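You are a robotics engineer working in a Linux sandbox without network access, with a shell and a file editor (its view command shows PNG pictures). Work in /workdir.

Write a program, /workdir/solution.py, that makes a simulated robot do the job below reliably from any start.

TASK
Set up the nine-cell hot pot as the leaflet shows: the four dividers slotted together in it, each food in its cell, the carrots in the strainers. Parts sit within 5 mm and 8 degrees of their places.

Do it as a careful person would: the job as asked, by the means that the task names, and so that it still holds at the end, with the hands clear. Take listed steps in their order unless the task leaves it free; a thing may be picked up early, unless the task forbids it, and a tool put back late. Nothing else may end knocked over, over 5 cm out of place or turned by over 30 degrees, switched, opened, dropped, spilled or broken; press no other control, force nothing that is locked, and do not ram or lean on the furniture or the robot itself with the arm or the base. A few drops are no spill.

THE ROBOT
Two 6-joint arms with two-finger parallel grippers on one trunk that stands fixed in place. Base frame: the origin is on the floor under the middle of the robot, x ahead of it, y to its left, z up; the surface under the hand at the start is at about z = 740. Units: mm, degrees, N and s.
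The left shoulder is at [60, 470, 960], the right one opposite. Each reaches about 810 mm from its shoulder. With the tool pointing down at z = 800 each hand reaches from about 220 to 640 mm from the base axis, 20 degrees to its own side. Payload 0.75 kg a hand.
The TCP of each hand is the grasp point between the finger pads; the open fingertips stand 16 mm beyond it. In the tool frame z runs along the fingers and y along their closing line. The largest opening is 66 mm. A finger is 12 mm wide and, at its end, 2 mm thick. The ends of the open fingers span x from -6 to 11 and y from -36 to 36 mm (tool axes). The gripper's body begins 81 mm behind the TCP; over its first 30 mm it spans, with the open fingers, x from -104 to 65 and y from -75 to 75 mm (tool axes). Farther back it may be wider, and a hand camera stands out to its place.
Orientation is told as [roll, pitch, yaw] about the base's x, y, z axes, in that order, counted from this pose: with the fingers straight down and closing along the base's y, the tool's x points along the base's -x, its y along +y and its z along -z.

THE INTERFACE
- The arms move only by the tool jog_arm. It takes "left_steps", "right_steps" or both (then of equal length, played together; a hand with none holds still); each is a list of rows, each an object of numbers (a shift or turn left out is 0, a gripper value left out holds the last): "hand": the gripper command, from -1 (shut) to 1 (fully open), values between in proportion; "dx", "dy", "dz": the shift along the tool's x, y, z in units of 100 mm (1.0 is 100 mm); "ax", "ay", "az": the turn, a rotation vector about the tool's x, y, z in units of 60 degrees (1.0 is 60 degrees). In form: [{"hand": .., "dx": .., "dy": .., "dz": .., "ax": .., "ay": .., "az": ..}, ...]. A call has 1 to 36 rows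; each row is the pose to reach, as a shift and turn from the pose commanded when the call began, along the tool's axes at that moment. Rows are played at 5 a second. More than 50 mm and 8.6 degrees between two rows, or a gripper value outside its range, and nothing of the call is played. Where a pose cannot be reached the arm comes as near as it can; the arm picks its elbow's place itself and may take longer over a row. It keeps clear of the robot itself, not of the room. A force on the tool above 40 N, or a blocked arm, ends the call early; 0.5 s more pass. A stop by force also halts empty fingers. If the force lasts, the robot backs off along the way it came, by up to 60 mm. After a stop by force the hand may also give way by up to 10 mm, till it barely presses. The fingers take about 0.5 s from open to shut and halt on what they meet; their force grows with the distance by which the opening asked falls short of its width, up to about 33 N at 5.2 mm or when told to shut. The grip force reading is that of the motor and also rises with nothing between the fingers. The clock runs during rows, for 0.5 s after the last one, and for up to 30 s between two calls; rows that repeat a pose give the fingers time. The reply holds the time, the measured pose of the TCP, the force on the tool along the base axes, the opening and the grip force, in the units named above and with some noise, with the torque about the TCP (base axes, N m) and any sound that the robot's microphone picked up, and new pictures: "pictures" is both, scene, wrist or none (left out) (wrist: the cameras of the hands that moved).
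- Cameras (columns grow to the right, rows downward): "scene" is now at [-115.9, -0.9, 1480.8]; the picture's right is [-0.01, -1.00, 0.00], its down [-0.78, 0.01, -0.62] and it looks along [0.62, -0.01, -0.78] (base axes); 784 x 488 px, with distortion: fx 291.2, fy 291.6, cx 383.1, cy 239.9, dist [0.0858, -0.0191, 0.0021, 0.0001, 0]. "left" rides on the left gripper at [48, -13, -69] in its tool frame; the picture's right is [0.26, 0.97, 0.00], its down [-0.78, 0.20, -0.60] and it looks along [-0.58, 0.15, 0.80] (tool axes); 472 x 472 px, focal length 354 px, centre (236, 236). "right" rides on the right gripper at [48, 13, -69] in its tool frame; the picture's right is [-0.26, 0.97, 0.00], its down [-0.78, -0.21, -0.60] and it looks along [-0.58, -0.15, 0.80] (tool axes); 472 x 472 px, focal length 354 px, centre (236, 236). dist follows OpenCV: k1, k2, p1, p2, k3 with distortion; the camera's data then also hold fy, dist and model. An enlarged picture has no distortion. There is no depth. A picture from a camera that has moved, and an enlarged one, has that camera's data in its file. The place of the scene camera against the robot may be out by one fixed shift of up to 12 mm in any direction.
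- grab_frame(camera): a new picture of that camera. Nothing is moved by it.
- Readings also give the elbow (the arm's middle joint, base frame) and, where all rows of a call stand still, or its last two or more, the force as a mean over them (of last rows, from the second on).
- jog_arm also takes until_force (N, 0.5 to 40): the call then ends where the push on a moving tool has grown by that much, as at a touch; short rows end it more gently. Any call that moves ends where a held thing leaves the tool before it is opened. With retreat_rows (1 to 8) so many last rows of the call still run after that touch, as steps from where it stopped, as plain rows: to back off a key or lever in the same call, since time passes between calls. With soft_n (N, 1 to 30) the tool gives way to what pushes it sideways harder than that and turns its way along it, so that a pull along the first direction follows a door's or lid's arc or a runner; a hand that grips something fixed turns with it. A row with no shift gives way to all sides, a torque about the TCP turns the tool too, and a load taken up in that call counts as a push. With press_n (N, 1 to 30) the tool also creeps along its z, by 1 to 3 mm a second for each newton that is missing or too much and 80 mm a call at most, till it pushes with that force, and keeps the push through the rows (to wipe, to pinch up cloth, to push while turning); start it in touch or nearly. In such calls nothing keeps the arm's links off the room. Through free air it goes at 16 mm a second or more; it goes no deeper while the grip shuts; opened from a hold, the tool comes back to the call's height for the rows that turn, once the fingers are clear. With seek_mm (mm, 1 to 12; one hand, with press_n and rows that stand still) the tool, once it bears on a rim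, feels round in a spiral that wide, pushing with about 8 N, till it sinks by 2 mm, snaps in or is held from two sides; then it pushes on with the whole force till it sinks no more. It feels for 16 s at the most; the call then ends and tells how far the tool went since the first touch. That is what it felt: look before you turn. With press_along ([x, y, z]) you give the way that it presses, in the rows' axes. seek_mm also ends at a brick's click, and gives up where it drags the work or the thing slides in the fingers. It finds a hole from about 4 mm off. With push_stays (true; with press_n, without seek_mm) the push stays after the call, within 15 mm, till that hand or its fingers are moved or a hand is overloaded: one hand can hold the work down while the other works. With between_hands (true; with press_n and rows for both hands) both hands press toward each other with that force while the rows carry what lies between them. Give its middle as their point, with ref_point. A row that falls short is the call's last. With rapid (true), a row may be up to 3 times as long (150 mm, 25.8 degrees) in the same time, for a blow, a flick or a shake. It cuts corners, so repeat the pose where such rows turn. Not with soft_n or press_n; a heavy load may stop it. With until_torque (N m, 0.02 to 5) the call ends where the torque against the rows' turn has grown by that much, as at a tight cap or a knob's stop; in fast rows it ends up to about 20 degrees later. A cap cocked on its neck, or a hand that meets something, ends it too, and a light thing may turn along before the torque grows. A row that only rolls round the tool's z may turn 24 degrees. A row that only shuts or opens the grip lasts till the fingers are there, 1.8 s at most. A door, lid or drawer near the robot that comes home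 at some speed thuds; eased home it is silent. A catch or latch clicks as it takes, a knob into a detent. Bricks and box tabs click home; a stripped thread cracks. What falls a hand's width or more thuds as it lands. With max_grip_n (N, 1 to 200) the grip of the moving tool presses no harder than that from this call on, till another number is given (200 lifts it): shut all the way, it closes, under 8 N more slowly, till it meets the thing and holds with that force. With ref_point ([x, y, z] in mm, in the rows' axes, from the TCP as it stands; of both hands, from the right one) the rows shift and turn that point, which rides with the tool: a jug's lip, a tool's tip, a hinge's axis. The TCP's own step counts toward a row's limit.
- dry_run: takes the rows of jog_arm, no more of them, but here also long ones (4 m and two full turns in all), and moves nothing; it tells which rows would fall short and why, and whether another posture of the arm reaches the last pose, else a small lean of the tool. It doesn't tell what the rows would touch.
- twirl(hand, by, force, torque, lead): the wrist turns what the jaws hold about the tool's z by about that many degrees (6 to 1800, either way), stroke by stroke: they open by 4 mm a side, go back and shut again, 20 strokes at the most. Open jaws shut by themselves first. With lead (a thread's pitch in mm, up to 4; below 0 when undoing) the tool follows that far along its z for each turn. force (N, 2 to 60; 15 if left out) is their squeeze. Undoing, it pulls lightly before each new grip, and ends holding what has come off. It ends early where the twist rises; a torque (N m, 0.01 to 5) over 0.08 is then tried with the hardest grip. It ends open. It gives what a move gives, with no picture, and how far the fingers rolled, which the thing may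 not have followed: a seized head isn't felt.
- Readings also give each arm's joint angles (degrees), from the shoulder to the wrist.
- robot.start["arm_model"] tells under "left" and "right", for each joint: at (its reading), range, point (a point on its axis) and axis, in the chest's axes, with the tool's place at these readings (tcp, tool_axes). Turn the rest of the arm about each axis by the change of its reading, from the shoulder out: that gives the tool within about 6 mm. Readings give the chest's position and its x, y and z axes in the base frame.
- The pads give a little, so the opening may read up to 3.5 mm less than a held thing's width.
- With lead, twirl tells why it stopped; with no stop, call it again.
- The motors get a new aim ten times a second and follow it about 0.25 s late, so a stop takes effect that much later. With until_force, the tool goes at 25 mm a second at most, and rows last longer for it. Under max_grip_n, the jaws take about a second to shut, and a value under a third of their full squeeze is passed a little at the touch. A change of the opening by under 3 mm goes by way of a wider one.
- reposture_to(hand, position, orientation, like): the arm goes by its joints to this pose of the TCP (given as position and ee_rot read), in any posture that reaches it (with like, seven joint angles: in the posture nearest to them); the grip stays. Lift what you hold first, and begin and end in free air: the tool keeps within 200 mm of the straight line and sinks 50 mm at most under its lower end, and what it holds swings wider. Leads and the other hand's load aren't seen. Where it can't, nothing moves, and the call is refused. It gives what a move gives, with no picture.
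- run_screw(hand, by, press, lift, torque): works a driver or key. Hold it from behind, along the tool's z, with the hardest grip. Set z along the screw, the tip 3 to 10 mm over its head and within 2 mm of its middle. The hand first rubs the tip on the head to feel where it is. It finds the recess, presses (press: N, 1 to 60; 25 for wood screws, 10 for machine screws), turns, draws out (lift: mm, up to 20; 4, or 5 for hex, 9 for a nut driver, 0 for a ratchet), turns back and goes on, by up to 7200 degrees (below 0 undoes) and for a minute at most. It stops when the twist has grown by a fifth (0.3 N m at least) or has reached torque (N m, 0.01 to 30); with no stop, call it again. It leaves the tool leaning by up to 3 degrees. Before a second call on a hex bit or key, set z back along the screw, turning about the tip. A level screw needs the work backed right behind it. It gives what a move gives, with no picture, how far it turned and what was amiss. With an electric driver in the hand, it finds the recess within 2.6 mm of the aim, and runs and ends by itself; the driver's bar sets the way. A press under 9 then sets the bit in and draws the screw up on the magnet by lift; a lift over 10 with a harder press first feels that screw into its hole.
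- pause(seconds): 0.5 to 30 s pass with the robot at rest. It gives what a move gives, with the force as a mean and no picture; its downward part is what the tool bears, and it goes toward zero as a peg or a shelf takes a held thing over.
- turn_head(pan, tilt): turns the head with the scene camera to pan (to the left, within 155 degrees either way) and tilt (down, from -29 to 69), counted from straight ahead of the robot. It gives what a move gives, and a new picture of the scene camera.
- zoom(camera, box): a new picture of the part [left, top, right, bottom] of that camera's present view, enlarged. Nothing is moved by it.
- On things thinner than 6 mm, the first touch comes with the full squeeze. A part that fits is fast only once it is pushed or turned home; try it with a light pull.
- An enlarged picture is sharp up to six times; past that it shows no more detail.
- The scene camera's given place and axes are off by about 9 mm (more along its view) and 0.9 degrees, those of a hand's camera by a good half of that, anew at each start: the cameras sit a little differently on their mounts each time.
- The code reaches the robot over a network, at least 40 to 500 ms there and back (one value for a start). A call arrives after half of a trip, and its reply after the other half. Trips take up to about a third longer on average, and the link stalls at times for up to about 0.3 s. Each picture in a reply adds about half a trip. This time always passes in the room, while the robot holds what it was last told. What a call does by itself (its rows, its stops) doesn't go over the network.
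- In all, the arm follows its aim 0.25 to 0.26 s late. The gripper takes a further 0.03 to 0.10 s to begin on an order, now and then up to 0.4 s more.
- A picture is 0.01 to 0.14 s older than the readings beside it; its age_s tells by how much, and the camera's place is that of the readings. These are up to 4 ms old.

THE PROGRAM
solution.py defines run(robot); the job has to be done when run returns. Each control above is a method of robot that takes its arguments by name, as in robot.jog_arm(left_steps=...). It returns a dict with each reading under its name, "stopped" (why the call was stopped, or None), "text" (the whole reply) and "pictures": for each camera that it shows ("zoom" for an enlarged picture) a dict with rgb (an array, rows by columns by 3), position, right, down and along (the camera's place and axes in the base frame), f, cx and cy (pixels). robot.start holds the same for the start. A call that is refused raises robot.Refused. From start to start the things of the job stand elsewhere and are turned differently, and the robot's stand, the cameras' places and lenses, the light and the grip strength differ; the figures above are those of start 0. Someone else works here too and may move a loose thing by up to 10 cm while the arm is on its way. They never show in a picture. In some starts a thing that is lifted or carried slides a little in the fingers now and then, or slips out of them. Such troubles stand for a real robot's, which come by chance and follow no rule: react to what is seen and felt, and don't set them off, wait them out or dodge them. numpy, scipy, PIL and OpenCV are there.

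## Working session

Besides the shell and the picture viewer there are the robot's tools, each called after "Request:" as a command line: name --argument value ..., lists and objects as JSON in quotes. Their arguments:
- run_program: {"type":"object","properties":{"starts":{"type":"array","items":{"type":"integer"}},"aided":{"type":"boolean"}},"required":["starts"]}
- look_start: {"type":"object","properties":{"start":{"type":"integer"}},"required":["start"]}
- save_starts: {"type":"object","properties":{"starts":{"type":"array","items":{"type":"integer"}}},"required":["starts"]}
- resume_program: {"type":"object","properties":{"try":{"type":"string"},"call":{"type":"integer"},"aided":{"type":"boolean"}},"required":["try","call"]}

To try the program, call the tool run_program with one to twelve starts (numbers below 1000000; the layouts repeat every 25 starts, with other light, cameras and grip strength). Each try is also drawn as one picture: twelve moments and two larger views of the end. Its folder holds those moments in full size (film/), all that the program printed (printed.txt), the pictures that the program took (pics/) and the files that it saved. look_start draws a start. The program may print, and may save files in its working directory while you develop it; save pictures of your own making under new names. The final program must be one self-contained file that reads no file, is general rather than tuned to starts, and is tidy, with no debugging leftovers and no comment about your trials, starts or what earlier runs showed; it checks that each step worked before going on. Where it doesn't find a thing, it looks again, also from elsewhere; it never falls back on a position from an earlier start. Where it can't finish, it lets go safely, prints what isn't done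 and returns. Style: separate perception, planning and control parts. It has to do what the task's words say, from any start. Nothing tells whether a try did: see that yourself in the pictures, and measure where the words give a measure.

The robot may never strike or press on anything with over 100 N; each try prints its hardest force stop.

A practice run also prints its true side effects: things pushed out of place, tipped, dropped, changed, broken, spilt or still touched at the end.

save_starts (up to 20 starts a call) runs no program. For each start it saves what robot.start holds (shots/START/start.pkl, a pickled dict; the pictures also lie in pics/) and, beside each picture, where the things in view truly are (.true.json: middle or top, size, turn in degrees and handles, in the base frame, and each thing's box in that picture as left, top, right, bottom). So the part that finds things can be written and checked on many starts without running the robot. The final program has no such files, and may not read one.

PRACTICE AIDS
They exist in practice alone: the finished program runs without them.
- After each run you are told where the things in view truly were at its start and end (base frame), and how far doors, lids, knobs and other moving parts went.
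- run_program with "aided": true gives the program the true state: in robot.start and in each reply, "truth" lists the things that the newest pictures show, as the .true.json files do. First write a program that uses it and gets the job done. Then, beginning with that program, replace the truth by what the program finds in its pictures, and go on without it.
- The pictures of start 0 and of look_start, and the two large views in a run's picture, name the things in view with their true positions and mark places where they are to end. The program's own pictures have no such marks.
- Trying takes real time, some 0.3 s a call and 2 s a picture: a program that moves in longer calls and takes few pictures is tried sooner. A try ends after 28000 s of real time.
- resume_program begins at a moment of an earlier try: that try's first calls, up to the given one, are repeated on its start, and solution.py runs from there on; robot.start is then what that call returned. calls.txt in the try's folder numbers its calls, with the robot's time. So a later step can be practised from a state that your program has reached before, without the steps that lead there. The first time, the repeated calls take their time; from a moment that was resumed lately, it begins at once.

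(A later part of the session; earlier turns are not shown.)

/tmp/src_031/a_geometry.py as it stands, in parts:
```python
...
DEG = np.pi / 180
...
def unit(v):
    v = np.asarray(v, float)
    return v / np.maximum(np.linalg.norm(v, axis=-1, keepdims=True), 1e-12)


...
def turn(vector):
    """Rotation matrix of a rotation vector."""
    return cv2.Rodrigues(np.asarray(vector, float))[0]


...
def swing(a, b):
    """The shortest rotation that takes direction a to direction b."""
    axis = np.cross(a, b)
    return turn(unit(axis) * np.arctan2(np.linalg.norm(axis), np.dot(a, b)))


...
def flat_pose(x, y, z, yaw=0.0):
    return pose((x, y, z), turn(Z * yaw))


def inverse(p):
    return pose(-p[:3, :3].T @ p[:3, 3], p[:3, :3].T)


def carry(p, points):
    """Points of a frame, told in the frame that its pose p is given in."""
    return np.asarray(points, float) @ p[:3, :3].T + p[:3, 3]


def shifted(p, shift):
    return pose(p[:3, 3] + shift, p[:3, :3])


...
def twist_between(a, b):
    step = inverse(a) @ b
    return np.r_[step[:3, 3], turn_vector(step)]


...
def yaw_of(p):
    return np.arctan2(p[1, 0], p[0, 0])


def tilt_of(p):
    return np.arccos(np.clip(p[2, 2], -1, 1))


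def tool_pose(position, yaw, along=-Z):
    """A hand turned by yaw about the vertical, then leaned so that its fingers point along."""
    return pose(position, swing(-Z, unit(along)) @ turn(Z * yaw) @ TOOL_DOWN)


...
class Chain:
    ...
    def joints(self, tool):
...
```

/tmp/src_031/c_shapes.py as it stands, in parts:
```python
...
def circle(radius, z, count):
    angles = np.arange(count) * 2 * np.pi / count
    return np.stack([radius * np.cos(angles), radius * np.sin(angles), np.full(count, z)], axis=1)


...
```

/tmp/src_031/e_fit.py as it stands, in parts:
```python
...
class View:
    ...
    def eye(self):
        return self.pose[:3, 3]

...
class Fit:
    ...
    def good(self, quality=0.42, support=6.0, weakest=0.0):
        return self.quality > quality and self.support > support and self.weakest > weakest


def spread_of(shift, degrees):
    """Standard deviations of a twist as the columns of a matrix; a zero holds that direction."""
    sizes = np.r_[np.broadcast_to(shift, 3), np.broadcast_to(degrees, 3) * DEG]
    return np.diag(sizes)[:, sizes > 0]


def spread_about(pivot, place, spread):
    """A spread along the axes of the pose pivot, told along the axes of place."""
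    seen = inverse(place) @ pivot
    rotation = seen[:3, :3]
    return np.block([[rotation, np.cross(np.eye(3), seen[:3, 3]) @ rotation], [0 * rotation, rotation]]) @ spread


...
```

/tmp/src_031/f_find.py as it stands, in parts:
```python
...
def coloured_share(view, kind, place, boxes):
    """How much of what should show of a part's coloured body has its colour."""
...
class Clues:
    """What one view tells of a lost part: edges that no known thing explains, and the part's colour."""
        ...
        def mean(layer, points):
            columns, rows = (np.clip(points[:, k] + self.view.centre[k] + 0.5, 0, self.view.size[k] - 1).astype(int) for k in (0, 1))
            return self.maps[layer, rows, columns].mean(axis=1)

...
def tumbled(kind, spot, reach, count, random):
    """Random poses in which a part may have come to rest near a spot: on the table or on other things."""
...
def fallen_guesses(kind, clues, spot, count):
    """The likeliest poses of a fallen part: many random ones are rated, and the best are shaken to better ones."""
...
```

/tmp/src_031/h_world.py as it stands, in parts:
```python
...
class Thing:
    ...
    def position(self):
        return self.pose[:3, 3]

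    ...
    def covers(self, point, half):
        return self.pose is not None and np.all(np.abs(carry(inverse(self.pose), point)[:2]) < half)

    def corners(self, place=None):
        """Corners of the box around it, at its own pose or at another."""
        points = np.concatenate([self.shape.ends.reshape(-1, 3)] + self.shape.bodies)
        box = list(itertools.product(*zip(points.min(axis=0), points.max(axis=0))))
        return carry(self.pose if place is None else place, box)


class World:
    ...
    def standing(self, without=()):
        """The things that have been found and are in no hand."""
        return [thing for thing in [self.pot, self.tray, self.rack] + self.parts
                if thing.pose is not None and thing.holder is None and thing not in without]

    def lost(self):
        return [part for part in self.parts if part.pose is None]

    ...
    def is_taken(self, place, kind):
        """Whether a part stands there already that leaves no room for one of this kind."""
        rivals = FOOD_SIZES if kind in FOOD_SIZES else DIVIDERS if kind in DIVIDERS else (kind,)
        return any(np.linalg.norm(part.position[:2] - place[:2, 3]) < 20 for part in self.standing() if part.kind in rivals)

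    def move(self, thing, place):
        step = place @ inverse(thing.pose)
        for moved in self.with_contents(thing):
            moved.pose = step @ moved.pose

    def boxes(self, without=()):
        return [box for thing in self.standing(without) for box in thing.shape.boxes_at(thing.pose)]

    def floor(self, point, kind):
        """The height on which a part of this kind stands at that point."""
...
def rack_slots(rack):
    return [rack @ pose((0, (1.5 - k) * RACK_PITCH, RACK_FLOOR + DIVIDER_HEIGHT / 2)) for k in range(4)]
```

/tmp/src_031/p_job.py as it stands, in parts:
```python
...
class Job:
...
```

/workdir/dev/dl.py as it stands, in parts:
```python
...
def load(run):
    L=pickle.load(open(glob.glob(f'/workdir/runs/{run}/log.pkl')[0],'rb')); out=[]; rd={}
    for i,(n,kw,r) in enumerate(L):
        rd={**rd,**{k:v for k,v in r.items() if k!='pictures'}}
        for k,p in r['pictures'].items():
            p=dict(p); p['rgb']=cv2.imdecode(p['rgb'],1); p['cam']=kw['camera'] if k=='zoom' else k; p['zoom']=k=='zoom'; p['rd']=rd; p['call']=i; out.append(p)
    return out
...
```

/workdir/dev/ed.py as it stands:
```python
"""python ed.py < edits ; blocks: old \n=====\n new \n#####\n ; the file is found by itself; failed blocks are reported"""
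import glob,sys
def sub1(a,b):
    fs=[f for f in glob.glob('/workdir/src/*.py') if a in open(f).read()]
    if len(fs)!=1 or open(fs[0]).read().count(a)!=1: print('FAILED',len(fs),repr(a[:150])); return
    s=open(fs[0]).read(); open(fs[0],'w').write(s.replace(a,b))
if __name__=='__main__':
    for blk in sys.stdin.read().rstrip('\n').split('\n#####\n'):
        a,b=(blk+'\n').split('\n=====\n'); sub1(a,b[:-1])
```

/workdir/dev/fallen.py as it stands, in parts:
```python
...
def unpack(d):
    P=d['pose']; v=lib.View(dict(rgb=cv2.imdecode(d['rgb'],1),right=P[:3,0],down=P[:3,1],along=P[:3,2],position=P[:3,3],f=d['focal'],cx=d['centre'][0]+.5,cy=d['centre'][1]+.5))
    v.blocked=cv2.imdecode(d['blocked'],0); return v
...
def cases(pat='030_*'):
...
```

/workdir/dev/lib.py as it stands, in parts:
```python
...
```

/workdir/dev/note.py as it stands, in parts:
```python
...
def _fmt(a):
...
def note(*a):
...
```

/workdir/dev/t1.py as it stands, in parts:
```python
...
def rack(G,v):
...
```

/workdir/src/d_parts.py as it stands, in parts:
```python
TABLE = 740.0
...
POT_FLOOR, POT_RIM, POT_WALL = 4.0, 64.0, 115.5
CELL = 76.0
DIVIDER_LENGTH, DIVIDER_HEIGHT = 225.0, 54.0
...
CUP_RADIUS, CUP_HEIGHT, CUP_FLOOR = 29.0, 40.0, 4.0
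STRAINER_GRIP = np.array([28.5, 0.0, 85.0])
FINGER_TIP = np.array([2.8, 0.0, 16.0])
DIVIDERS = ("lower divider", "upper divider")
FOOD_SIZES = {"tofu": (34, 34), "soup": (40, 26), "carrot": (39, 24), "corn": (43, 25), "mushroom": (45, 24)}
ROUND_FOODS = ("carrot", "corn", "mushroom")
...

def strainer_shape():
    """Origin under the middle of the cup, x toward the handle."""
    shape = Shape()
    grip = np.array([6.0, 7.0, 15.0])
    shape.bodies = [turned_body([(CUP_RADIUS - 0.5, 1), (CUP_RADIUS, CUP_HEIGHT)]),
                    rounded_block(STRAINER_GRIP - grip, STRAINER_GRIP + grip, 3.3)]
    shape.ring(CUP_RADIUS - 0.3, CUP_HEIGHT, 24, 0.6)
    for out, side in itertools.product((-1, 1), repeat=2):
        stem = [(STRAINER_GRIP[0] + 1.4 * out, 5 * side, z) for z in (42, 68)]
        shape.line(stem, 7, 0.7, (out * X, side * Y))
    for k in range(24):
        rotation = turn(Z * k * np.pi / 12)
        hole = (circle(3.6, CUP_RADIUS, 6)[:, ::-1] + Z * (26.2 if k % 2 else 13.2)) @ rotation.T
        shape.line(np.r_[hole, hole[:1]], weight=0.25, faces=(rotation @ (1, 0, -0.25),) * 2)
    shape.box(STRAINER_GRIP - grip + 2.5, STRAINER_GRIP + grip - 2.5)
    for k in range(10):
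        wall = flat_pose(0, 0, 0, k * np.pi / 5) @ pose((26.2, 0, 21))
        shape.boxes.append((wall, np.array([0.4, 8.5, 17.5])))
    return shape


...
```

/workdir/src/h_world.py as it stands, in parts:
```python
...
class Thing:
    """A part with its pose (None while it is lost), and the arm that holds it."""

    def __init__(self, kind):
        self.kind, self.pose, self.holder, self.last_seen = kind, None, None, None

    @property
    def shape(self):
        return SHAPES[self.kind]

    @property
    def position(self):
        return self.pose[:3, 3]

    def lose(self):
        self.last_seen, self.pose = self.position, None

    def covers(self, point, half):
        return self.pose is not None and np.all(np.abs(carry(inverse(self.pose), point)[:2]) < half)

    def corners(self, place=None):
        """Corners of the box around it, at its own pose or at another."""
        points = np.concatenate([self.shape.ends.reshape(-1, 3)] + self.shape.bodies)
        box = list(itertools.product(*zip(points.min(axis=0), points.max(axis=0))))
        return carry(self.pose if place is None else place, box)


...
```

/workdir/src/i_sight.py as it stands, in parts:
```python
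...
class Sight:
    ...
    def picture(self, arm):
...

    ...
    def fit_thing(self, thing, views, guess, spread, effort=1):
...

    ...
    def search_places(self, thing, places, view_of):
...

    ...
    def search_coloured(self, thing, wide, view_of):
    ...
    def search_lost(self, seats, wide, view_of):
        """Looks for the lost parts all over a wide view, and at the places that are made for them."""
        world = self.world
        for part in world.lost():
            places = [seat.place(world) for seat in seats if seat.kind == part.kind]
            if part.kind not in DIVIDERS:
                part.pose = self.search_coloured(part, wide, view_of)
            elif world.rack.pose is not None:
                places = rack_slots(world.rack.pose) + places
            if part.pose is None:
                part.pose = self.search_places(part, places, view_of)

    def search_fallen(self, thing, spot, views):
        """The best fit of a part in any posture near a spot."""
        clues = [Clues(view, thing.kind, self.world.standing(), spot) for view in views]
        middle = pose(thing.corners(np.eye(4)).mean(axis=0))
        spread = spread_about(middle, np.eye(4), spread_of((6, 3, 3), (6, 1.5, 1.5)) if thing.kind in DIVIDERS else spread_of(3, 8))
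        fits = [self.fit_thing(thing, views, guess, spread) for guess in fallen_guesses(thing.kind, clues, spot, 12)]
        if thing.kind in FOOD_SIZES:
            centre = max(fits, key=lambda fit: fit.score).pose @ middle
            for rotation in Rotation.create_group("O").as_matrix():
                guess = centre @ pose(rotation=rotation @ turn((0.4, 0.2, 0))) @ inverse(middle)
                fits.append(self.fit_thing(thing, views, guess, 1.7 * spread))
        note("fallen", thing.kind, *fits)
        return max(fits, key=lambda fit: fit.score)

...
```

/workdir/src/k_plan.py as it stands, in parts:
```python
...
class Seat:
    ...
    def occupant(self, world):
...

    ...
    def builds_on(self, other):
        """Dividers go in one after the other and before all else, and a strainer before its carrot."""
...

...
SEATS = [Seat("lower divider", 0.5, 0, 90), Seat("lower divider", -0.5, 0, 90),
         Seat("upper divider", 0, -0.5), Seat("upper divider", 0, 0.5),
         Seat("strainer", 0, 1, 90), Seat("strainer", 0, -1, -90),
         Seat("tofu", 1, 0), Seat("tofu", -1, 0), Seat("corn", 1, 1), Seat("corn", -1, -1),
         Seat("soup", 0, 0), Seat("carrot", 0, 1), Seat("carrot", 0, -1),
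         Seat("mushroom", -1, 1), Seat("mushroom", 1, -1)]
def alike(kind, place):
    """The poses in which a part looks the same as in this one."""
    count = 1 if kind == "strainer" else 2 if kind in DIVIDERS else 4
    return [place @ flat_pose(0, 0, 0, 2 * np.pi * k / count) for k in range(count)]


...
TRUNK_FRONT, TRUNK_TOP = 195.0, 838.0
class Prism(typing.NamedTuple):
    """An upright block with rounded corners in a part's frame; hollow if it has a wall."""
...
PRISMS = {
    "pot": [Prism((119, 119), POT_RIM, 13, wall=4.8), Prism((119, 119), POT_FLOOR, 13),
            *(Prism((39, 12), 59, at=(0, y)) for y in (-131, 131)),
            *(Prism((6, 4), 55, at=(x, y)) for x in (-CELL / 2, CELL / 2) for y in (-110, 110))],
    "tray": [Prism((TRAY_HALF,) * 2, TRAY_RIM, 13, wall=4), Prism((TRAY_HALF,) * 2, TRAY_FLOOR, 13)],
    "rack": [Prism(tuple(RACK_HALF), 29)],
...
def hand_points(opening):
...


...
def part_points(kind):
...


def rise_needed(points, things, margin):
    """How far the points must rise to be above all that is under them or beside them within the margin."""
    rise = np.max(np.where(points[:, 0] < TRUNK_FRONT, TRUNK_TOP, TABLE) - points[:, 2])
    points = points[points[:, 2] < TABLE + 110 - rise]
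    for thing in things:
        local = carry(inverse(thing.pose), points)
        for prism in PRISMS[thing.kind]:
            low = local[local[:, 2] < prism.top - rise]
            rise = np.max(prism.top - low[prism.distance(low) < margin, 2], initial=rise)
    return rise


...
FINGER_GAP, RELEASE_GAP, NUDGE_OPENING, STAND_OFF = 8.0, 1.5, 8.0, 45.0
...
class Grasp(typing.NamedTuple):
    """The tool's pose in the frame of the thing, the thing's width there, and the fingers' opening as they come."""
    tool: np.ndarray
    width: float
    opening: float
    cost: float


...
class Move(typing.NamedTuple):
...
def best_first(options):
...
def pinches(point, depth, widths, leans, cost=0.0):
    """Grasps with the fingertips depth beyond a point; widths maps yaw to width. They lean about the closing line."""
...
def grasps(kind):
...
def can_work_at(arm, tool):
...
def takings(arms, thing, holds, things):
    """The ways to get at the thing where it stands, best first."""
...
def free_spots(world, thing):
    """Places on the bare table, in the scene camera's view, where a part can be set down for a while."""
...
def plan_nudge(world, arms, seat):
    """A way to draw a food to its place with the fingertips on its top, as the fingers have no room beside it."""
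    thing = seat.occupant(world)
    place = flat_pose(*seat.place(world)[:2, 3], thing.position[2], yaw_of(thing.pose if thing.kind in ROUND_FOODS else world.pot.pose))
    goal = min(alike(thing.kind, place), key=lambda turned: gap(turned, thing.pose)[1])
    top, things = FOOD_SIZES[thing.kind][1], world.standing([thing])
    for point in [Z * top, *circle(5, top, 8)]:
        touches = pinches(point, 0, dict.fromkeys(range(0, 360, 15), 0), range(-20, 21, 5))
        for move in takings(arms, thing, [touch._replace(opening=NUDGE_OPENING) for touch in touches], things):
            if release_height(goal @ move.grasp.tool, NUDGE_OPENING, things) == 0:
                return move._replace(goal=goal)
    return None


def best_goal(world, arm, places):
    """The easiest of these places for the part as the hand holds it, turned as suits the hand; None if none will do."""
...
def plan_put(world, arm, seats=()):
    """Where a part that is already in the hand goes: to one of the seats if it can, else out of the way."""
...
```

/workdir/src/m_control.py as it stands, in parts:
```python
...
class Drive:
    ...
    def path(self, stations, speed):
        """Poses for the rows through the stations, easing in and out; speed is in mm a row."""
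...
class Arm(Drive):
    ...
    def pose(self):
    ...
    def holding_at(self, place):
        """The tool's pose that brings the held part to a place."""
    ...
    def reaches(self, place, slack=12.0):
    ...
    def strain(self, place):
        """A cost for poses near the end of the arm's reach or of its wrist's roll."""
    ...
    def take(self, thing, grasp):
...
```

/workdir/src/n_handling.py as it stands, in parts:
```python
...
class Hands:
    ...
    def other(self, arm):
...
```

```bash
cd /workdir/dev && python ed.py <<'E'
class Thing:
    """A part with its pose (None while it is lost), and the arm that holds it."""

    def __init__(self, kind):
        self.kind, self.pose, self.holder, self.last_seen = kind, None, None, None
=====
class Thing:
    """A part with its pose (None while it is lost), the arm that holds it, and how often a close look has missed it."""

    def __init__(self, kind):
        self.kind, self.pose, self.holder, self.last_seen = kind, None, None, None
        self.misses, self.has_fallen = 0, False
#####
    def lose(self):
        self.last_seen, self.pose = self.position, None
=====
    @property
    def middle(self):
        return self.corners().mean(axis=0)

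    @property
    def is_tipped(self):
        return tilt_of(self.pose) > TIPPED

    def lose(self, fallen=False):
        self.last_seen, self.has_fallen, self.pose = self.middle, fallen or self.is_tipped, None
#####
# Perception: what is known of the table
# ======================================================================================
=====
# Perception: what is known of the table
# ======================================================================================

TIPPED = 12 * DEG


def turned_over(kind, place, rotations):
    """The poses of a part that is turned about its middle by each of the rotations."""
    middle = pose(Thing(kind).corners(np.eye(4)).mean(axis=0))
    return [place @ middle @ pose(rotation=rotation) @ inverse(middle) for rotation in rotations]


def either_way_up(kind, place):
    """A pose, and those with another side up in which the part looks the same."""
    if kind == "tofu":
        return turned_over(kind, place, [turn(X * k * np.pi / 2) for k in range(4)] + [swing(Z, X), swing(Z, -X)])
    return turned_over(kind, place, [np.eye(3), turn(X * np.pi)]) if kind in ("soup", "carrot", "corn") else [place]
#####
        return [thing] + [part for part in self.standing() if part in self.parts and thing.covers(part.position, half)]
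=====
        return [thing] + [part for part in self.standing() if part in self.parts and thing.covers(part.middle, half)]
#####
        return TABLE


def shape_of(things, frame):
=====
        return TABLE

    def stands(self, thing):
        """Whether a part is upright on its floor, rather than tipped or on top of something."""
        return not thing.is_tipped and thing.corners()[:, 2].min() < self.floor(thing.position, thing.kind) + 7

    def find(self, thing, place):
        """Takes note of a part that was seen in a pose; one that stands is put flat on its floor."""
        thing.pose, thing.misses, thing.has_fallen = min(either_way_up(thing.kind, place), key=tilt_of), 0, False
        if thing.kind not in DIVIDERS and self.stands(thing):
            thing.pose = flat_pose(*thing.position[:2], self.floor(thing.position, thing.kind), yaw_of(thing.pose))


def shape_of(things, frame):
#####
    def hide_arms(self, view, own=None):
        for arm in self.arms:
=====
    @staticmethod
    def hide_arms(view, arms, own=None):
        for arm in arms:
#####
        self.hide_arms(view)
=====
        self.hide_arms(view, self.arms)
#####
    def hand_view(self, arm):
        view = self.picture(arm)
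        view.pose, view.reading = arm.pose @ arm.mount, arm.reading
        self.hide_arms(view, own=arm)
=====
    def hand_view(self, arm, facing_other=False):
        view = self.picture(arm)
        view.pose, view.reading = arm.pose @ arm.mount, arm.reading
        self.hide_arms(view, [arm] if facing_other else self.arms, own=arm)
#####
    def confirm_vessel(self, vessel, least=0.0):
=====
    def confirm_offered(self, giver, taker):
        """Updates where a part in one hand is as the other hand sees it; tells whether it is there."""
        spread = spread_about(giver.pose, giver.held_pose, spread_of(6, (2, 8, 2)))
        fit = self.fit_thing(giver.held, [self.hand_view(taker, facing_other=True)], giver.held_pose, spread, 6)
        note("offered", giver.held.kind, fit, twist_between(giver.pose, giver.holding_at(fit.pose)))
        if fit.good(0.42, 5):
            giver.grip = inverse(giver.pose) @ fit.pose
        return fit.good(0.42, 5)

    def confirm_vessel(self, vessel, least=0.0):
#####
                   for part in self.world.standing()):
                continue
=====
                   for part in self.world.standing()) or spot[0] > LEAFLET_FRONT and not strainer:
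                continue
#####
WORK_AREA = np.array([[160.0, -420.0], [820.0, 500.0]])
=====
WORK_AREA = np.array([[160.0, -420.0], [820.0, 500.0]])
LEAFLET_FRONT = 720.0
SEARCH_REACH = 190.0
#####
    places = tumbled(kind, spot, 190, 150000, random)[:, None]
=====
    places = tumbled(kind, spot, SEARCH_REACH, 150000, random)[:, None]
#####
    def search_lost(self, seats, wide, view_of):
        """Looks for the lost parts all over a wide view, and at the places that are made for them."""
        world = self.world
        for part in world.lost():
            places = [seat.place(world) for seat in seats if seat.kind == part.kind]
            if part.kind not in DIVIDERS:
                part.pose = self.search_coloured(part, wide, view_of)
            elif world.rack.pose is not None:
                places = rack_slots(world.rack.pose) + places
            if part.pose is None:
                part.pose = self.search_places(part, places, view_of)

    def search_fallen(self, thing, spot, views):
        """The best fit of a part in any posture near a spot."""
        clues = [Clues(view, thing.kind, self.world.standing(), spot) for view in views]
        middle = pose(thing.corners(np.eye(4)).mean(axis=0))
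        spread = spread_about(middle, np.eye(4), spread_of((6, 3, 3), (6, 1.5, 1.5)) if thing.kind in DIVIDERS else spread_of(3, 8))
        fits = [self.fit_thing(thing, views, guess, spread) for guess in fallen_guesses(thing.kind, clues, spot, 12)]
        if thing.kind in FOOD_SIZES:
            centre = max(fits, key=lambda fit: fit.score).pose @ middle
            for rotation in Rotation.create_group("O").as_matrix():
                guess = centre @ pose(rotation=rotation @ turn((0.4, 0.2, 0))) @ inverse(middle)
                fits.append(self.fit_thing(thing, views, guess, 1.7 * spread))
        note("fallen", thing.kind, *fits)
        return max(fits, key=lambda fit: fit.score)
=====
    def free_places(self, thing, seats):
        """The places that are made for a part and are not taken."""
        places = [seat.place(self.world) for seat in seats if seat.kind == thing.kind]
        if thing.kind in DIVIDERS and self.world.rack.pose is not None:
            places = rack_slots(self.world.rack.pose) + places
        return [place for place in places if not self.world.is_taken(place, thing.kind)]

    def search_standing(self, seats, wide, view_of):
        """Looks for the lost parts that have not fallen: all over a wide view, and at the places made for them."""
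        for part in self.world.lost():
            if not part.has_fallen and part.kind not in DIVIDERS:
                part.pose = self.search_coloured(part, wide, view_of)
            if not part.has_fallen and part.pose is None:
                part.pose = self.search_places(part, self.free_places(part, seats), view_of)

    def is_plausible(self, thing, fit, views):
        """Whether a fit is good, over the table, on no other part, and of the part's colour."""
        body = carry(fit.pose, part_points(thing.kind))
        middle = thing.corners(fit.pose).mean(axis=0)
        return (fit.good(0.48, 10, 0.3) and body[:, 2].min() > TABLE - 6
                and all(np.linalg.norm(middle - part.middle) > 15 for part in self.world.standing() if part in self.world.parts)
                and (thing.kind in DIVIDERS or max(coloured_share(view, thing.kind, fit.pose, self.world.boxes()) for view in views) > 0.4))

    def search_fallen(self, thing, seats, spot, views):
        """Looks for a lost part in any posture near a spot."""
        clues = [Clues(view, thing.kind, self.world.standing(), spot) for view in views]
        spread = spread_of((6, 3, 3), (6, 1.5, 1.5)) if thing.kind in DIVIDERS else spread_of(3, 8)
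        spread = spread_about(pose(thing.corners(np.eye(4)).mean(axis=0)), np.eye(4), spread)
        guesses = fallen_guesses(thing.kind, clues, spot, 12) + self.free_places(thing, seats)
        fits = [self.fit_thing(thing, views, guess, spread) for guess in guesses]
        rotations = Rotation.create_group("O").as_matrix() @ turn((0.4, 0.2, 0)) if thing.kind in FOOD_SIZES else [turn(X * np.pi)]
        guesses = turned_over(thing.kind, max(fits, key=lambda fit: fit.score).pose, rotations)
        fits += [self.fit_thing(thing, views, guess, 1.7 * spread) for guess in guesses]
        fits.sort(key=lambda fit: -fit.score)
        note("fallen", thing.kind, *fits[:4], fits[0].pose)
        if fit := next((fit for fit in fits if self.is_plausible(thing, fit, views)), None):
            self.world.find(thing, fit.pose)
            note("found", thing.kind, fit, thing.middle, tilt_of(thing.pose) / DEG)
#####
            self.search_lost(seats, wide(), self.view_of)
=====
            self.search_standing(seats, wide(), self.view_of)
#####
        middle = self.place(world)[:3, 3]
        return next((thing for thing in world.standing()
                     if thing.kind == self.kind and np.linalg.norm(thing.position - middle) < 30), None)
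=====
        room = (CELL - FOOD_SIZES[self.kind][0]) / 2 + 2 if self.kind in FOOD_SIZES else 14
        to_seat = inverse(self.place(world))
        return next((thing for thing in world.standing() if thing.kind == self.kind and not thing.is_tipped
                     and np.abs(carry(to_seat, thing.position)).max() < room), None)
#####
        if self.kind in DIVIDERS and any(other.occupant(world) for other in SEATS if other.builds_on(self)):
=====
        if self.kind in DIVIDERS and self.occupant(world) and any(other.occupant(world) for other in SEATS if other.builds_on(self)):
#####
    """The poses in which a part looks the same as in this one."""
    count = 1 if kind == "strainer" else 2 if kind in DIVIDERS else 4
    return [place @ flat_pose(0, 0, 0, 2 * np.pi * k / count) for k in range(count)]
=====
    """The poses in which a part looks the same as in this one."""
    count = 1 if kind == "strainer" else 2 if kind in DIVIDERS else 4
    return [place @ flat_pose(0, 0, 0, 2 * np.pi * k / count) for k in range(count)]


def strays(world):
    """The parts that lie tipped, on top of something, or in the pot but in no seat; the highest first."""
    loose = [part for part in world.standing([seat.occupant(world) for seat in SEATS]) if part in world.parts]
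    return sorted((part for part in loose if world.pot.covers(part.middle, POT_WALL) or not world.stands(part)),
                  key=lambda part: -part.middle[2])
#####
def rise_needed(points, things, margin):
    """How far the points must rise to be above all that is under them or beside them within the margin."""
    rise = np.max(np.where(points[:, 0] < TRUNK_FRONT, TRUNK_TOP, TABLE) - points[:, 2])
    points = points[points[:, 2] < TABLE + 110 - rise]
    for thing in things:
        local = carry(inverse(thing.pose), points)
        for prism in PRISMS[thing.kind]:
=====
def prisms_of(thing):
    """A frame, and the prisms in it that hold a thing."""
    if not thing.is_tipped:
        return thing.pose, PRISMS[thing.kind]
    points = carry(thing.pose, part_points(thing.kind))
    middle, size, degrees = cv2.minAreaRect(points[:, :2].astype(np.float32))
    return flat_pose(*middle, 0, degrees * DEG), [Prism(np.divide(size, 2), points[:, 2].max())]


def rise_needed(points, things, margin):
    """How far the points must rise to be above all that is under them or beside them within the margin."""
    rise = np.max(np.where(points[:, 0] < TRUNK_FRONT, TRUNK_TOP, TABLE) - points[:, 2])
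    blocks = [prisms_of(thing) for thing in things]
    points = points[points[:, 2] + rise < max(frame[2, 3] + prism.top + 5 for frame, prisms in blocks for prism in prisms)]
    for frame, prisms in blocks:
        local = carry(inverse(frame), points)
        for prism in prisms:
#####
    """The tool's pose in the frame of the thing, the thing's width there, and the fingers' opening as they come."""
    tool: np.ndarray
    width: float
    opening: float
    cost: float
=====
    """The tool's pose in the frame of the thing, the thing's width there, and the fingers' opening as they come.

    With press, the hand aims that much farther before it shuts, to get its fingertips down on the floor.
    """
    tool: np.ndarray
    width: float
    opening: float
    cost: float
    press: float = 0.0
#####
    return shifted(tool, STAND_OFF * (Z if tool[2, 0] > 0 else -tool[:3, 2]))
=====
    return shifted(tool, STAND_OFF * (unit(Z - tool[2, 1] * tool[:3, 1]) if tool[2, 0] > 0 else -tool[:3, 2]))


def backed(tool, distance):
    return tool @ pose(-Z * distance)
#####
def plan_nudge(world, arms, seat):
    """A way to draw a food to its place with the fingertips on its top, as the fingers have no room beside it."""
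    thing = seat.occupant(world)
    place = flat_pose(*seat.place(world)[:2, 3], thing.position[2], yaw_of(thing.pose if thing.kind in ROUND_FOODS else world.pot.pose))
=====
def plan_nudge(world, arms, thing, spot):
    """A way to draw a food to a spot in the pot with the fingertips on its top, as the fingers have no room beside it."""
    place = flat_pose(*spot[:2], thing.position[2], yaw_of(thing.pose if thing.kind in ROUND_FOODS else world.pot.pose))
#####
    moves = []
    for arm, goal, grasp in itertools.product(arms, goals, holds):
=====
    moves = []
    for arm, goal, grasp in itertools.product(arms, goals, holds):
#####
    candidates = [thing for thing in world.standing() if thing.kind == seat.kind and thing not in seated]
=====
    candidates = [thing for thing in world.standing(seated + strays(world)) if thing.kind == seat.kind]
#####
    return best_goal(world, arm, spare)
=====
    return best_goal(world, arm, spare)


# ======================================================================================
# Planning: parts that have fallen
# ======================================================================================

MEETING_POINT = np.array([430.0, 0.0, 980.0])
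OFFER_DISTANCES = (130.0, 60.0, 35.0)


def pinch_lines(kind):
    """(point, axis, width, depths, cost): the lines in a part along which it can be pinched, from any side.

    Depths tell how far the fingertips may go beyond the point, the safest first.
    """
    diameters = circle(1, 0, 24)[:12]
    if kind in DIVIDERS:
        offsets = (0, 20, -20, 55, -55, 75, -75, 95, -95)
        return ([((x, 0, z), Y, 2, (9, 2), abs(x) / 5) for x in offsets for z in (18, -18)]
                + [((x, 0, 0), Z, DIVIDER_HEIGHT, (7, -2), 5 + abs(x) / 5) for x in offsets])
    if kind == "strainer":
        return ([(Z * CUP_HEIGHT / 2, axis, 2 * CUP_RADIUS, (8,), 4) for axis in diameters]
                + [(STRAINER_GRIP, X, 12, (8, 2), 0), (STRAINER_GRIP, Y, 14, (8, 2), 0)])
    width, height = FOOD_SIZES[kind]
    middle = Z * (8 if kind == "mushroom" else height / 2)
    return [(middle, axis, size, (7, 3, -3, -8, -13), 0)
            for axis, size in [(Z, height)] + [(axis, width) for axis in diameters[::1 if kind in ROUND_FOODS else 6]]]


def stray_grasps(thing):
    """The grasps from about above for a part that lies any way up."""
    down, body, found = -thing.pose[2, :3], part_points(thing.kind), []
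    for (point, axis, width, depths, cost), side in itertools.product(pinch_lines(thing.kind), (1, -1)):
        along = unit(down - (down @ axis) * axis)
        for lean in np.arange(-50, 51, 10) * DEG:
            frame = pose(point, np.c_[np.cross(side * axis, along), side * axis, along] @ turn(Y * lean))
            slant = np.arccos(np.clip(frame[:3, 2] @ down, -1, 1)) / DEG
            past_handle = width == 2 * CUP_RADIUS and frame[2, 2] < -0.35
            for rank, depth in enumerate(depths if slant < 55 and not past_handle else ()):
                flat = width == DIVIDER_HEIGHT and depth < 0
                if flat or depth - np.min((body - point) @ frame[:3, 2]) > 6:
                    found.append(Grasp(frame @ pose(Z * depth - FINGER_TIP), width, np.clip(width + 2 * FINGER_GAP, 24, MAX_OPENING),
                                       cost + 3 * rank + (slant / (5 if flat else 15)) ** 2, 8 * flat))
    return found


def roomy_spot(world, thing):
    """The spot near a food in the pot at which the fingers have most room beside it; None if they have none."""
    things = world.standing([thing])
    width, height = FOOD_SIZES[thing.kind]
    yaws = range(0, 180, 45 if thing.kind in ROUND_FOODS else 90)
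    hands = [carry(grasp.tool, hand_points(width + FINGER_GAP)) for grasp in pinches(Z * height, 9, dict.fromkeys(yaws, width), (0,))]
    here = flat_pose(*thing.position, yaw_of(world.pot.pose))
    steps = sorted(itertools.product(range(-36, 37, 3), range(-36, 37, 3), (0,)), key=np.linalg.norm)
    places = [here @ pose(step) for step in steps
              if all(rise_needed(carry(here, part_points(thing.kind) + share * np.array(step)), things, 0) < 1 for share in (1, 0.5))]
    for margin, place in itertools.product((7, 5, 3.5), places):
        if any(rise_needed(carry(place, hand), things, margin) < -1.5 for hand in hands):
            return place[:3, 3]
    return None


def plan_rescue(world, arms, thing):
    """The next move toward getting hold of a stray part: taking it, nudging it, or taking out a divider beside it."""
    if move := next(takings(arms, thing, stray_grasps(thing), world.standing([thing])), None):
        return move
    if thing.kind not in FOOD_SIZES or not world.pot.covers(thing.middle, POT_WALL):
        return None
    if not thing.is_tipped and (spot := roomy_spot(world, thing)) is not None:
        return plan_nudge(world, arms, thing, spot)
    for seat in SEATS:
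        divider = seat.occupant(world)
        if seat.kind == "upper divider" and divider and divider.covers(thing.middle, (DIVIDER_LENGTH, CELL)):
            return next(takings(arms, divider, grasps(divider.kind), world.standing()), None)
    return None


def offered_grasps(giver):
    """The grasps with which the other hand can take a held part and set it down upright, best first."""
    kind = giver.held.kind
    fingers = KDTree(carry(inverse(giver.grip), np.r_[hand_points(giver.width), hand_points(giver.width + FINGER_GAP)]))
    frames = [pose(X * x) for x in (0, 20, -20, 55, -55)] if kind in DIVIDERS else either_way_up(kind, np.eye(4))
    found = []
    for frame, grasp in itertools.product(frames, [grasp for grasp in grasps(kind) if grasp.cost < 5]):
        tool, opening = frame @ grasp.tool, min(grasp.opening + FINGER_GAP, MAX_OPENING)
        hand = np.r_[hand_points(grasp.width), hand_points(opening)][::3]
        room = min(fingers.query(carry(backed(tool, back), hand), distance_upper_bound=30)[0].min() for back in (0, 15, 30))
        if room > 6:
            found.append(Grasp(tool, grasp.width, opening, grasp.cost + abs(frame[0, 3]) * (kind in DIVIDERS) / 10 + 100 / min(room, 30)))
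    return best_first(found)


def plan_handover(giver, taker):
    """Where one hand holds out its part, and how the other takes it; each arm keeps to its own side."""
    across, moves = unit(taker.chain.shoulder - giver.chain.shoulder), []
    for grasp, spin, tilt in itertools.product(offered_grasps(giver)[:12], range(0, 360, 15), (0, 15, -15)):
        facing = swing(unit(inverse(giver.grip)[:3, 2] - grasp.tool[:3, 2]), across)
        place = pose(MEETING_POINT, turn(X * tilt * DEG) @ turn(Y * spin * DEG) @ facing) @ pose(-grasp.tool[:3, 3])
        tools = {giver: giver.holding_at(place), taker: place @ grasp.tool}
        if all(arm.reaches(backed(tool, back)) for arm, tool in tools.items() for back in (0, OFFER_DISTANCES[0])):
            bends = sum(arm.strain(tool) + (arm.chain.joints(tool)[3] / (50 * DEG)) ** 2 for arm, tool in tools.items())
            moves.append(Move(grasp.cost + bends, taker, giver.held, grasp, place))
    return min(moves, key=lambda move: move.cost, default=None)


def plan_lay_down(world, arm):
    """A free place on the table for a held part, whichever way up the hand holds it."""
    body = part_points(arm.held.kind)
    places = [tool_pose((x, y, 0), yaw * DEG) @ arm.grip for x, y in free_spots(world, arm.held) for yaw in range(-90, 91, 45)]
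    places = [shifted(place, Z * (TABLE + 8 - carry(place, body)[:, 2].min())) for place in places]
    return min((place for place in places
                if can_work_at(arm, arm.holding_at(place)) and rise_needed(carry(place, body), world.standing(), 25) < 0),
               key=lambda place: arm.strain(arm.holding_at(place)), default=None)
#####
MAX_OPENING = 66.0
MAX_ROWS = 36
=====
MAX_ROWS = 36
#####
FINGER_TIP = np.array([2.8, 0.0, 16.0])
=====
FINGER_TIP, MAX_OPENING = np.array([2.8, 0.0, 16.0]), 66.0
#####
from scipy.spatial.transform import Rotation
=====
from scipy.spatial import KDTree
from scipy.spatial.transform import Rotation
E
cat > trescue.py <<'E'
from fallen import *
import multiprocessing as mp
cv2.setNumThreads(1); DEV['echo']=False
C=cases()
class R: start=pickle.load(open('../shots/0/start.pkl','rb'))
CACHE=pickle.load(open('/tmp/found.pkl','rb')) if os.path.exists('/tmp/found.pkl') and 'fresh' not in os.environ else {}
def one(i):
    c=C[i]; J=lib.Job(R); W=J.sight.world=c['W']; th=c['thing']; t=c['true']; t0=time.process_time(); s='%d %s '%(i,c['kind'].split()[-1])
    if i in CACHE: th.pose=CACHE[i]
    else:
        V=[unpack(d) for d in c['views']]; J.sight.search_fallen(th,lib.SEATS,c['spot'],[V[0],V[1],V[-1]]); s+=DEV['notes'][-1].split(' ',2)[2][:150]
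    P=th.pose
    if P is None: return i,P,s+' NOT FOUND'
    e=th.middle-c['off']-t['centre']; s+=' %s e%s tilt %.0f/%d'%('ok ' if np.linalg.norm(e)<7 else 'BAD',e.round().astype(int),tilt_of(P)/DEG,t['tilt'])
    if th not in lib.strays(W): return i,P,s+' no stray'
    t0=time.process_time(); m=lib.plan_rescue(W,J.arms,th)
    if m is None: return i,P,s+' NO RESCUE %.0fs'%(time.process_time()-t0)
    T=m.thing.pose@m.grasp.tool
    s+=' | %s %s w%d c%.0f at%s slant%.0f'%(m.arm.side,m.thing.kind if m.thing is not th else '',m.grasp.width,m.cost,carry(m.grasp.tool,FINGER_TIP).round().astype(int),180-tilt_of(T)/DEG)
    if m.grasp.width:
        m.arm.take(m.thing,m.grasp); g=lib.plan_put(W,m.arm)
        if g is None:
            h=lib.plan_handover(m.arm,J.hands.other(m.arm))
            s+=' | NO HANDOVER' if h is None else ' | hand c%.0f %s q%s %s'%(h.cost,lib._fmt(h.grasp.tool),(m.arm.chain.joints(m.arm.holding_at(h.goal))[3:]/DEG).astype(int),(h.arm.chain.joints(h.goal@h.grasp.tool)[3:]/DEG).astype(int))
        else: s+=' | put'
    return i,P,s+' %.0fs'%(time.process_time()-t0)
I=[i for a in sys.argv[1:] for i in ([int(a)] if a.isdigit() else [i for i,c in enumerate(C) if a in c['kind'] or a=='food' and c['kind'] in FOOD_SIZES])]
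with mp.Pool(2) as p:
    for i,P,s in p.imap(one,I): print(s,flush=True); CACHE[i]=P
old=pickle.load(open('/tmp/found.pkl','rb')) if os.path.exists('/tmp/found.pkl') else {}
pickle.dump(old|CACHE,open('/tmp/found.pkl','wb'))
E
export OMP_NUM_THREADS=1 OPENBLAS_NUM_THREADS=1; timeout 570 python trescue.py divider strainer food
```

```text
0 divider found lower divider Fit(q0.66 s113 n0.9 w0.54) [518.1 259.0 805.3] 90.35 BAD e[-47  -6  28] tilt 90/3 | left  w54 c7 at[0 7 0] slant0 | hand c12 [53.5 0.0 25.4 0.0 -10.0 180.0] q[-41  37 -14] [38 31 11] 4s
3 divider found upper divider Fit(q0.70 s119 n0.5 w0.63) [440.6 162.4 741.7] 90.40 ok  e[-4  2  1] tilt 90/90 | left  w54 c16 at[-20  -2   0] slant10 | hand c9 [18.5 0.0 25.4 0.0 -10.0 180.0] q[-44  43 -17] [41 39  4] 4s
8 divider found lower divider Fit(q0.71 s101 n0.7 w0.58) [407.5 180.6 740.9] 90.01 ok  e[-2  1  0] tilt 90/90 | left  w54 c23 at[-75   2   0] slant0 | hand c5 [2.8 0.0 25.0 0.0 0.0 0.0] q[-48  26  -4] [38 36 14] 4s
12 divider found upper divider Fit(q0.79 s112 n1.0 w0.68) [439.7 142.8 740.4] 89.88 ok  e[-1  0 -1] tilt 90/90 | left  w54 c19 at[55  2  0] slant0 | hand c6 [1.5 0.0 25.4 0.0 -10.0 0.0] q[-41  33 -11] [37 26  8] 4s
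17 divider found upper divider Fit(q0.73 s120 n0.6 w0.45) [467.5 167.9 740.9] 90.40 ok  e[ 0 -1  0] tilt 90/90 NO RESCUE 3s
21 divider found upper divider Fit(q0.75 s141 n1.0 w0.71) [374.4 54.9 802.8] 89.93 ok  e[ 0 -1  1] tilt 90/90 | left  w54 c5 at[ 0 -7  0] slant0 | hand c11 [-53.5 0.0 25.4 0.0 -10.0 0.0] q[-41  33 -11] [38 26  6] 4s
26 divider found upper divider Fit(q0.65 s105 n1.0 w0.35) [560.4 234.3 777.6] 5.51 BAD e[ 22 -12   2] tilt 6/163 no stray
34 divider found lower divider Fit(q0.80 s120 n1.0 w0.72) [415.3 166.8 741.0] 90.19 ok  e[-1  0  0] tilt 90/90 | left  w54 c23 at[-75   2   0] slant0 | hand c5 [2.8 0.0 25.0 0.0 0.0 0.0] q[-48  25  -4] [38 36 14] 4s
38 divider found upper divider Fit(q0.75 s131 n0.8 w0.68) [350.3 26.2 801.5] 89.92 ok  e[ 0 -1  1] tilt 90/90 | left  w54 c5 at[ 0 -7  0] slant0 | hand c11 [-53.5 0.0 25.4 0.0 -10.0 0.0] q[-41  33 -11] [38 26  6] 4s
39 divider found lower divider Fit(q0.80 s139 n0.4 w0.66) [432.3 212.8 741.0] 89.78 ok  e[-2  1  0] tilt 90/90 | left  w54 c18 at[-20  -2   0] slant10 | hand c12 [18.5 0.0 25.4 0.0 -10.0 180.0] q[-46  57 152] [44 54 12] 5s
2 strainer found strainer Fit(q0.66 s62 n0.9 w0.57) [648.1 -342.5 769.6] 85.74 ok  e[ 3  2 -1] tilt 86/85 | right  w58 c6 at[ 7  2 18] slant12 | hand c5 [28.5 -2.8 93.0 0.0 0.0 -90.0] q[37 18 90] [-13  25 -15] 1s
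6 strainer found strainer Fit(q0.72 s71 n1.3 w0.57) [515.5 -344.2 771.0] 90.52 BAD e[ 8  2 -1] tilt 91/90 | right  w58 c5 at[ 4  7 20] slant8 | hand c6 [28.5 -3.3 92.7 0.0 5.0 -90.0] q[49 35 87] [-35  42  40] 1s
11 strainer found strainer Fit(q0.73 s81 n2.7 w0.70) [505.9 -222.6 801.1] 45.78 ok  e[3 1 0] tilt 46/46 | right  w14 c1 at[34  0 79] slant10 | put 0s
16 strainer found strainer Fit(q0.65 s67 n0.6 w0.56) [541.6 -205.9 774.5] 97.43 ok  e[2 0 0] tilt 97/97 | right  w58 c4 at[ 6 -6 21] slant8 | hand c6 [25.2 0.0 92.7 0.0 5.0 180.0] q[52 45 85] [-44  43  30] 1s
24 strainer found strainer Fit(q0.63 s52 n0.7 w0.53) [649.0 -303.7 795.3] 16.66 ok  e[ 1 -1  0] tilt 17/16 | right  w12 c2 at[28  5 79] slant20 | put 1s
28 strainer found strainer Fit(q0.78 s93 n1.9 w0.73) [433.9 -346.4 778.5] 79.82 ok  e[-2 -1  0] tilt 80/79 | right  w58 c4 at[ 8  2 19] slant5 | hand c5 [28.5 -2.8 93.0 0.0 0.0 -90.0] q[47 16 79] [-17  21  -9] 1s
32 strainer found strainer Fit(q0.70 s78 n0.8 w0.63) [587.4 -283.6 781.8] 69.17 ok  e[ 0 -1  0] tilt 69/69 | right  w58 c6 at[ 4 -7 18] slant14 | hand c5 [25.2 0.0 92.7 0.0 5.0 180.0] q[33 16 85] [-4 17 -5] 1s
36 strainer found strainer Fit(q0.65 s63 n1.3 w0.46) [595.9 -319.4 771.8] 88.62 ok  e[2 0 0] tilt 89/90 | right  w58 c5 at[ 6 -6 20] slant7 | hand c6 [25.2 0.0 92.7 0.0 5.0 180.0] q[ 44  51 -82] [-37  52  19] 2s
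42 strainer found strainer Fit(q0.67 s76 n0.5 w0.56) [601.2 -217.9 767.7] 90.43 ok  e[4 2 0] tilt 90/90 | right  w58 c6 at[ 4 -7 17] slant20 | hand c5 [28.5 2.8 93.0 0.0 0.0 90.0] q[ 16  13 105] [13 17 68] 2s
1 mushroom found mushroom Fit(q0.68 s27 n1.9 w0.59) [416.9 -143.6 758.8] 22.89 ok  e[1 1 1] tilt 23/24 | right  w45 c3 at[2 4 3] slant21 | put 1s
4 tofu found tofu Fit(q0.84 s37 n1.2 w0.69) [477.6 -173.7 794.5] 1.28 ok  e[ 4  2 -1] tilt 1/0 | right  w34 c0 at[ 0  0 10] slant0 | put 1s
5 corn found corn Fit(q0.79 s29 n1.2 w0.68) [456.8 -245.4 767.4] 41.08 ok  e[5 2 0] tilt 41/40 | right  w43 c0 at[-4 -1  7] slant2 | put 1s
7 mushroom found mushroom Fit(q0.54 s28 n0.6 w0.34) [597.9 -303.0 756.0] 0.00 BAD e[7 5 0] tilt 0/0 no stray
9 corn found corn Fit(q0.77 s37 n1.8 w0.71) [391.2 -206.7 758.4] 16.11 ok  e[2 0 0] tilt 16/16 | right  w43 c0 at[0 2 6] slant2 | put 1s
10 corn found corn Fit(q0.66 s29 n1.8 w0.53) [422.6 -64.8 765.3] 88.77 ok  e[ 1  1 -1] tilt 89/90 | right  w43 c2 at[-7 -2 11] slant18 | hand c16 [-0.0 1.5 1.5 0.0 -20.0 90.0] q[ 47  48 -55] [-46  48 -34] 8s
13 soup found soup Fit(q0.69 s29 n0.7 w0.44) [483.5 -264.7 763.8] 89.92 ok  e[2 0 0] tilt 90/90 | right  w40 c0 at[ 7  0 13] slant0 | hand c11 [-0.0 2.8 1.8 0.0 0.0 -90.0] q[ 40  36 -78] [-38  36 -14] 5s
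14 corn found corn Fit(q0.54 s17 n1.7 w0.42) [422.5 -71.4 762.1] 52.82 ok  e[ 3  0 -4] tilt 53/90 | right  w43 c14 at[  3 -11  19] slant20 | put 4s
15 mushroom found mushroom Fit(q0.55 s30 n1.0 w0.39) [420.0 -158.5 753.9] 152.71 ok  e[ 1 -1 -1] tilt 153/150 | right  w45 c1 at[ 3 -3 14] slant11 | hand c12 [-2.0 -2.0 21.0 0.0 0.0 -135.0] q[87 56 80] [-86  54   6] 2s
18 mushroom found mushroom Fit(q0.75 s40 n1.1 w0.67) [417.7 -193.8 759.2] 27.95 ok  e[-1  0  0] tilt 28/28 | right  w45 c1 at[ 3 -2  2] slant11 | put 1s
19 corn found corn Fit(q0.60 s25 n1.4 w0.37) [423.0 -47.8 765.6] 89.20 ok  e[-1 -1  0] tilt 89/90 | right  w43 c1 at[-6  3 14] slant10 | hand c16 [4.8 4.8 21.8 -0.0 20.0 45.0] q[ 46  53 -89] [-45  54  -4] 8s
20 mushroom found mushroom Fit(q0.55 s29 n1.1 w0.41) [403.5 -145.2 751.4] 169.86 ok  e[-2 -1 -1] tilt 170/170 | right  w45 c9 at[ 1 -1  5] slant22 | hand c13 [2.0 2.0 21.0 0.0 0.0 45.0] q[ 98  67 -70] [-99  64 -20] 4s
22 corn fallen corn Fit(q0.43 s21 n2.0 w0.23) Fit(q0.42 s19 n1.4 w0.27) Fit(q0.42 s19 n1.8 w0.24) Fit(q0.41 s19 n2.1 w0.28) [406.4 -74.7 765.2 -88.1 -11.5 65. NOT FOUND
23 corn found corn Fit(q0.72 s36 n0.6 w0.48) [431.9 -297.0 765.6] 29.91 ok  e[ 0 -1  0] tilt 30/30 | right  w43 c1 at[-1 -4  7] slant12 | put 1s
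25 mushroom found mushroom Fit(q0.64 s29 n2.9 w0.50) [313.3 -72.6 754.8] 169.61 ok  e[ 0 -1 -1] tilt 170/170 | right  w45 c1 at[ 0  0 15] slant10 | NO HANDOVER 2s
27 carrot found carrot Fit(q0.86 s37 n0.5 w0.70) [542.4 -161.1 756.5] 16.97 ok  e[ 0 -2  0] tilt 17/18 | right  w39 c0 at[ 2 -1  5] slant5 | put 1s
29 corn found corn Fit(q0.75 s37 n1.2 w0.67) [394.4 -228.7 768.0] 49.35 ok  e[1 0 0] tilt 49/49 | right  w43 c2 at[-3  3  7] slant23 | put 1s
30 soup found soup Fit(q0.79 s22 n1.9 w0.64) [424.6 -136.8 759.3] 89.19 ok  e[ 1  0 -1] tilt 89/90 | right  w40 c6 at[ 0  7 15] slant20 | hand c11 [2.8 0.0 24.0 0.0 0.0 0.0] q[ 60  59 -72] [-59  58 -18] 5s
31 carrot found carrot Fit(q0.75 s31 n0.7 w0.64) [340.1 -178.2 759.4] 89.88 ok  e[ 0  0 -1] tilt 90/90 | right  w24 c0 at[-6 -3 12] slant0 | hand c19 [-5.8 0.0 22.4 0.0 15.0 180.0] q[55 46  0] [-54  45 -76] 6s
33 mushroom found mushroom Fit(q0.64 s31 n2.3 w0.52) [397.6 -343.3 755.8] 161.47 ok  e[ 0 -1 -2] tilt 161/159 | right  w45 c0 at[-1 -2 15] slant2 | hand c16 [-1.7 0.0 21.2 0.0 -5.0 180.0] q[ 98  62 101] [-99  60 -27] 2s
35 soup found soup Fit(q0.77 s39 n0.6 w0.52) [451.2 -174.4 781.3] 1.43 ok  e[ 2  1 -1] tilt 1/0 | right  w40 c0 at[0 0 6] slant0 | put 1s
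37 mushroom found mushroom Fit(q0.65 s40 n0.5 w0.49) [311.6 -53.2 754.1] 173.24 ok  e[ 0  0 -2] tilt 173/170 | right  w45 c0 at[ 0  1 15] slant1 | NO HANDOVER 2s
40 soup found soup Fit(q0.77 s32 n0.4 w0.65) [478.7 -236.0 763.6] 90.00 ok  e[4 1 0] tilt 90/90 | right  w40 c0 at[-7  0 13] slant0 | hand c11 [0.0 -2.8 1.8 0.0 0.0 90.0] q[ 40  36 -78] [-38  36 -14] 4s
41 corn found corn Fit(q0.78 s39 n1.9 w0.68) [416.9 -233.9 766.2] 34.24 ok  e[4 0 0] tilt 34/33 | right  w43 c1 at[ 1 -4  7] slant0 | put 1s
43 mushroom fallen mushroom Fit(q0.71 s32 n2.9 w0.56) Fit(q0.65 s31 n2.9 w0.42) Fit(q0.64 s31 n2.8 w0.30) Fit(q0.63 s31 n2.9 w0.23) [421.3 -231.4 767.4 -0.6 0.3 3 NOT FOUND
```

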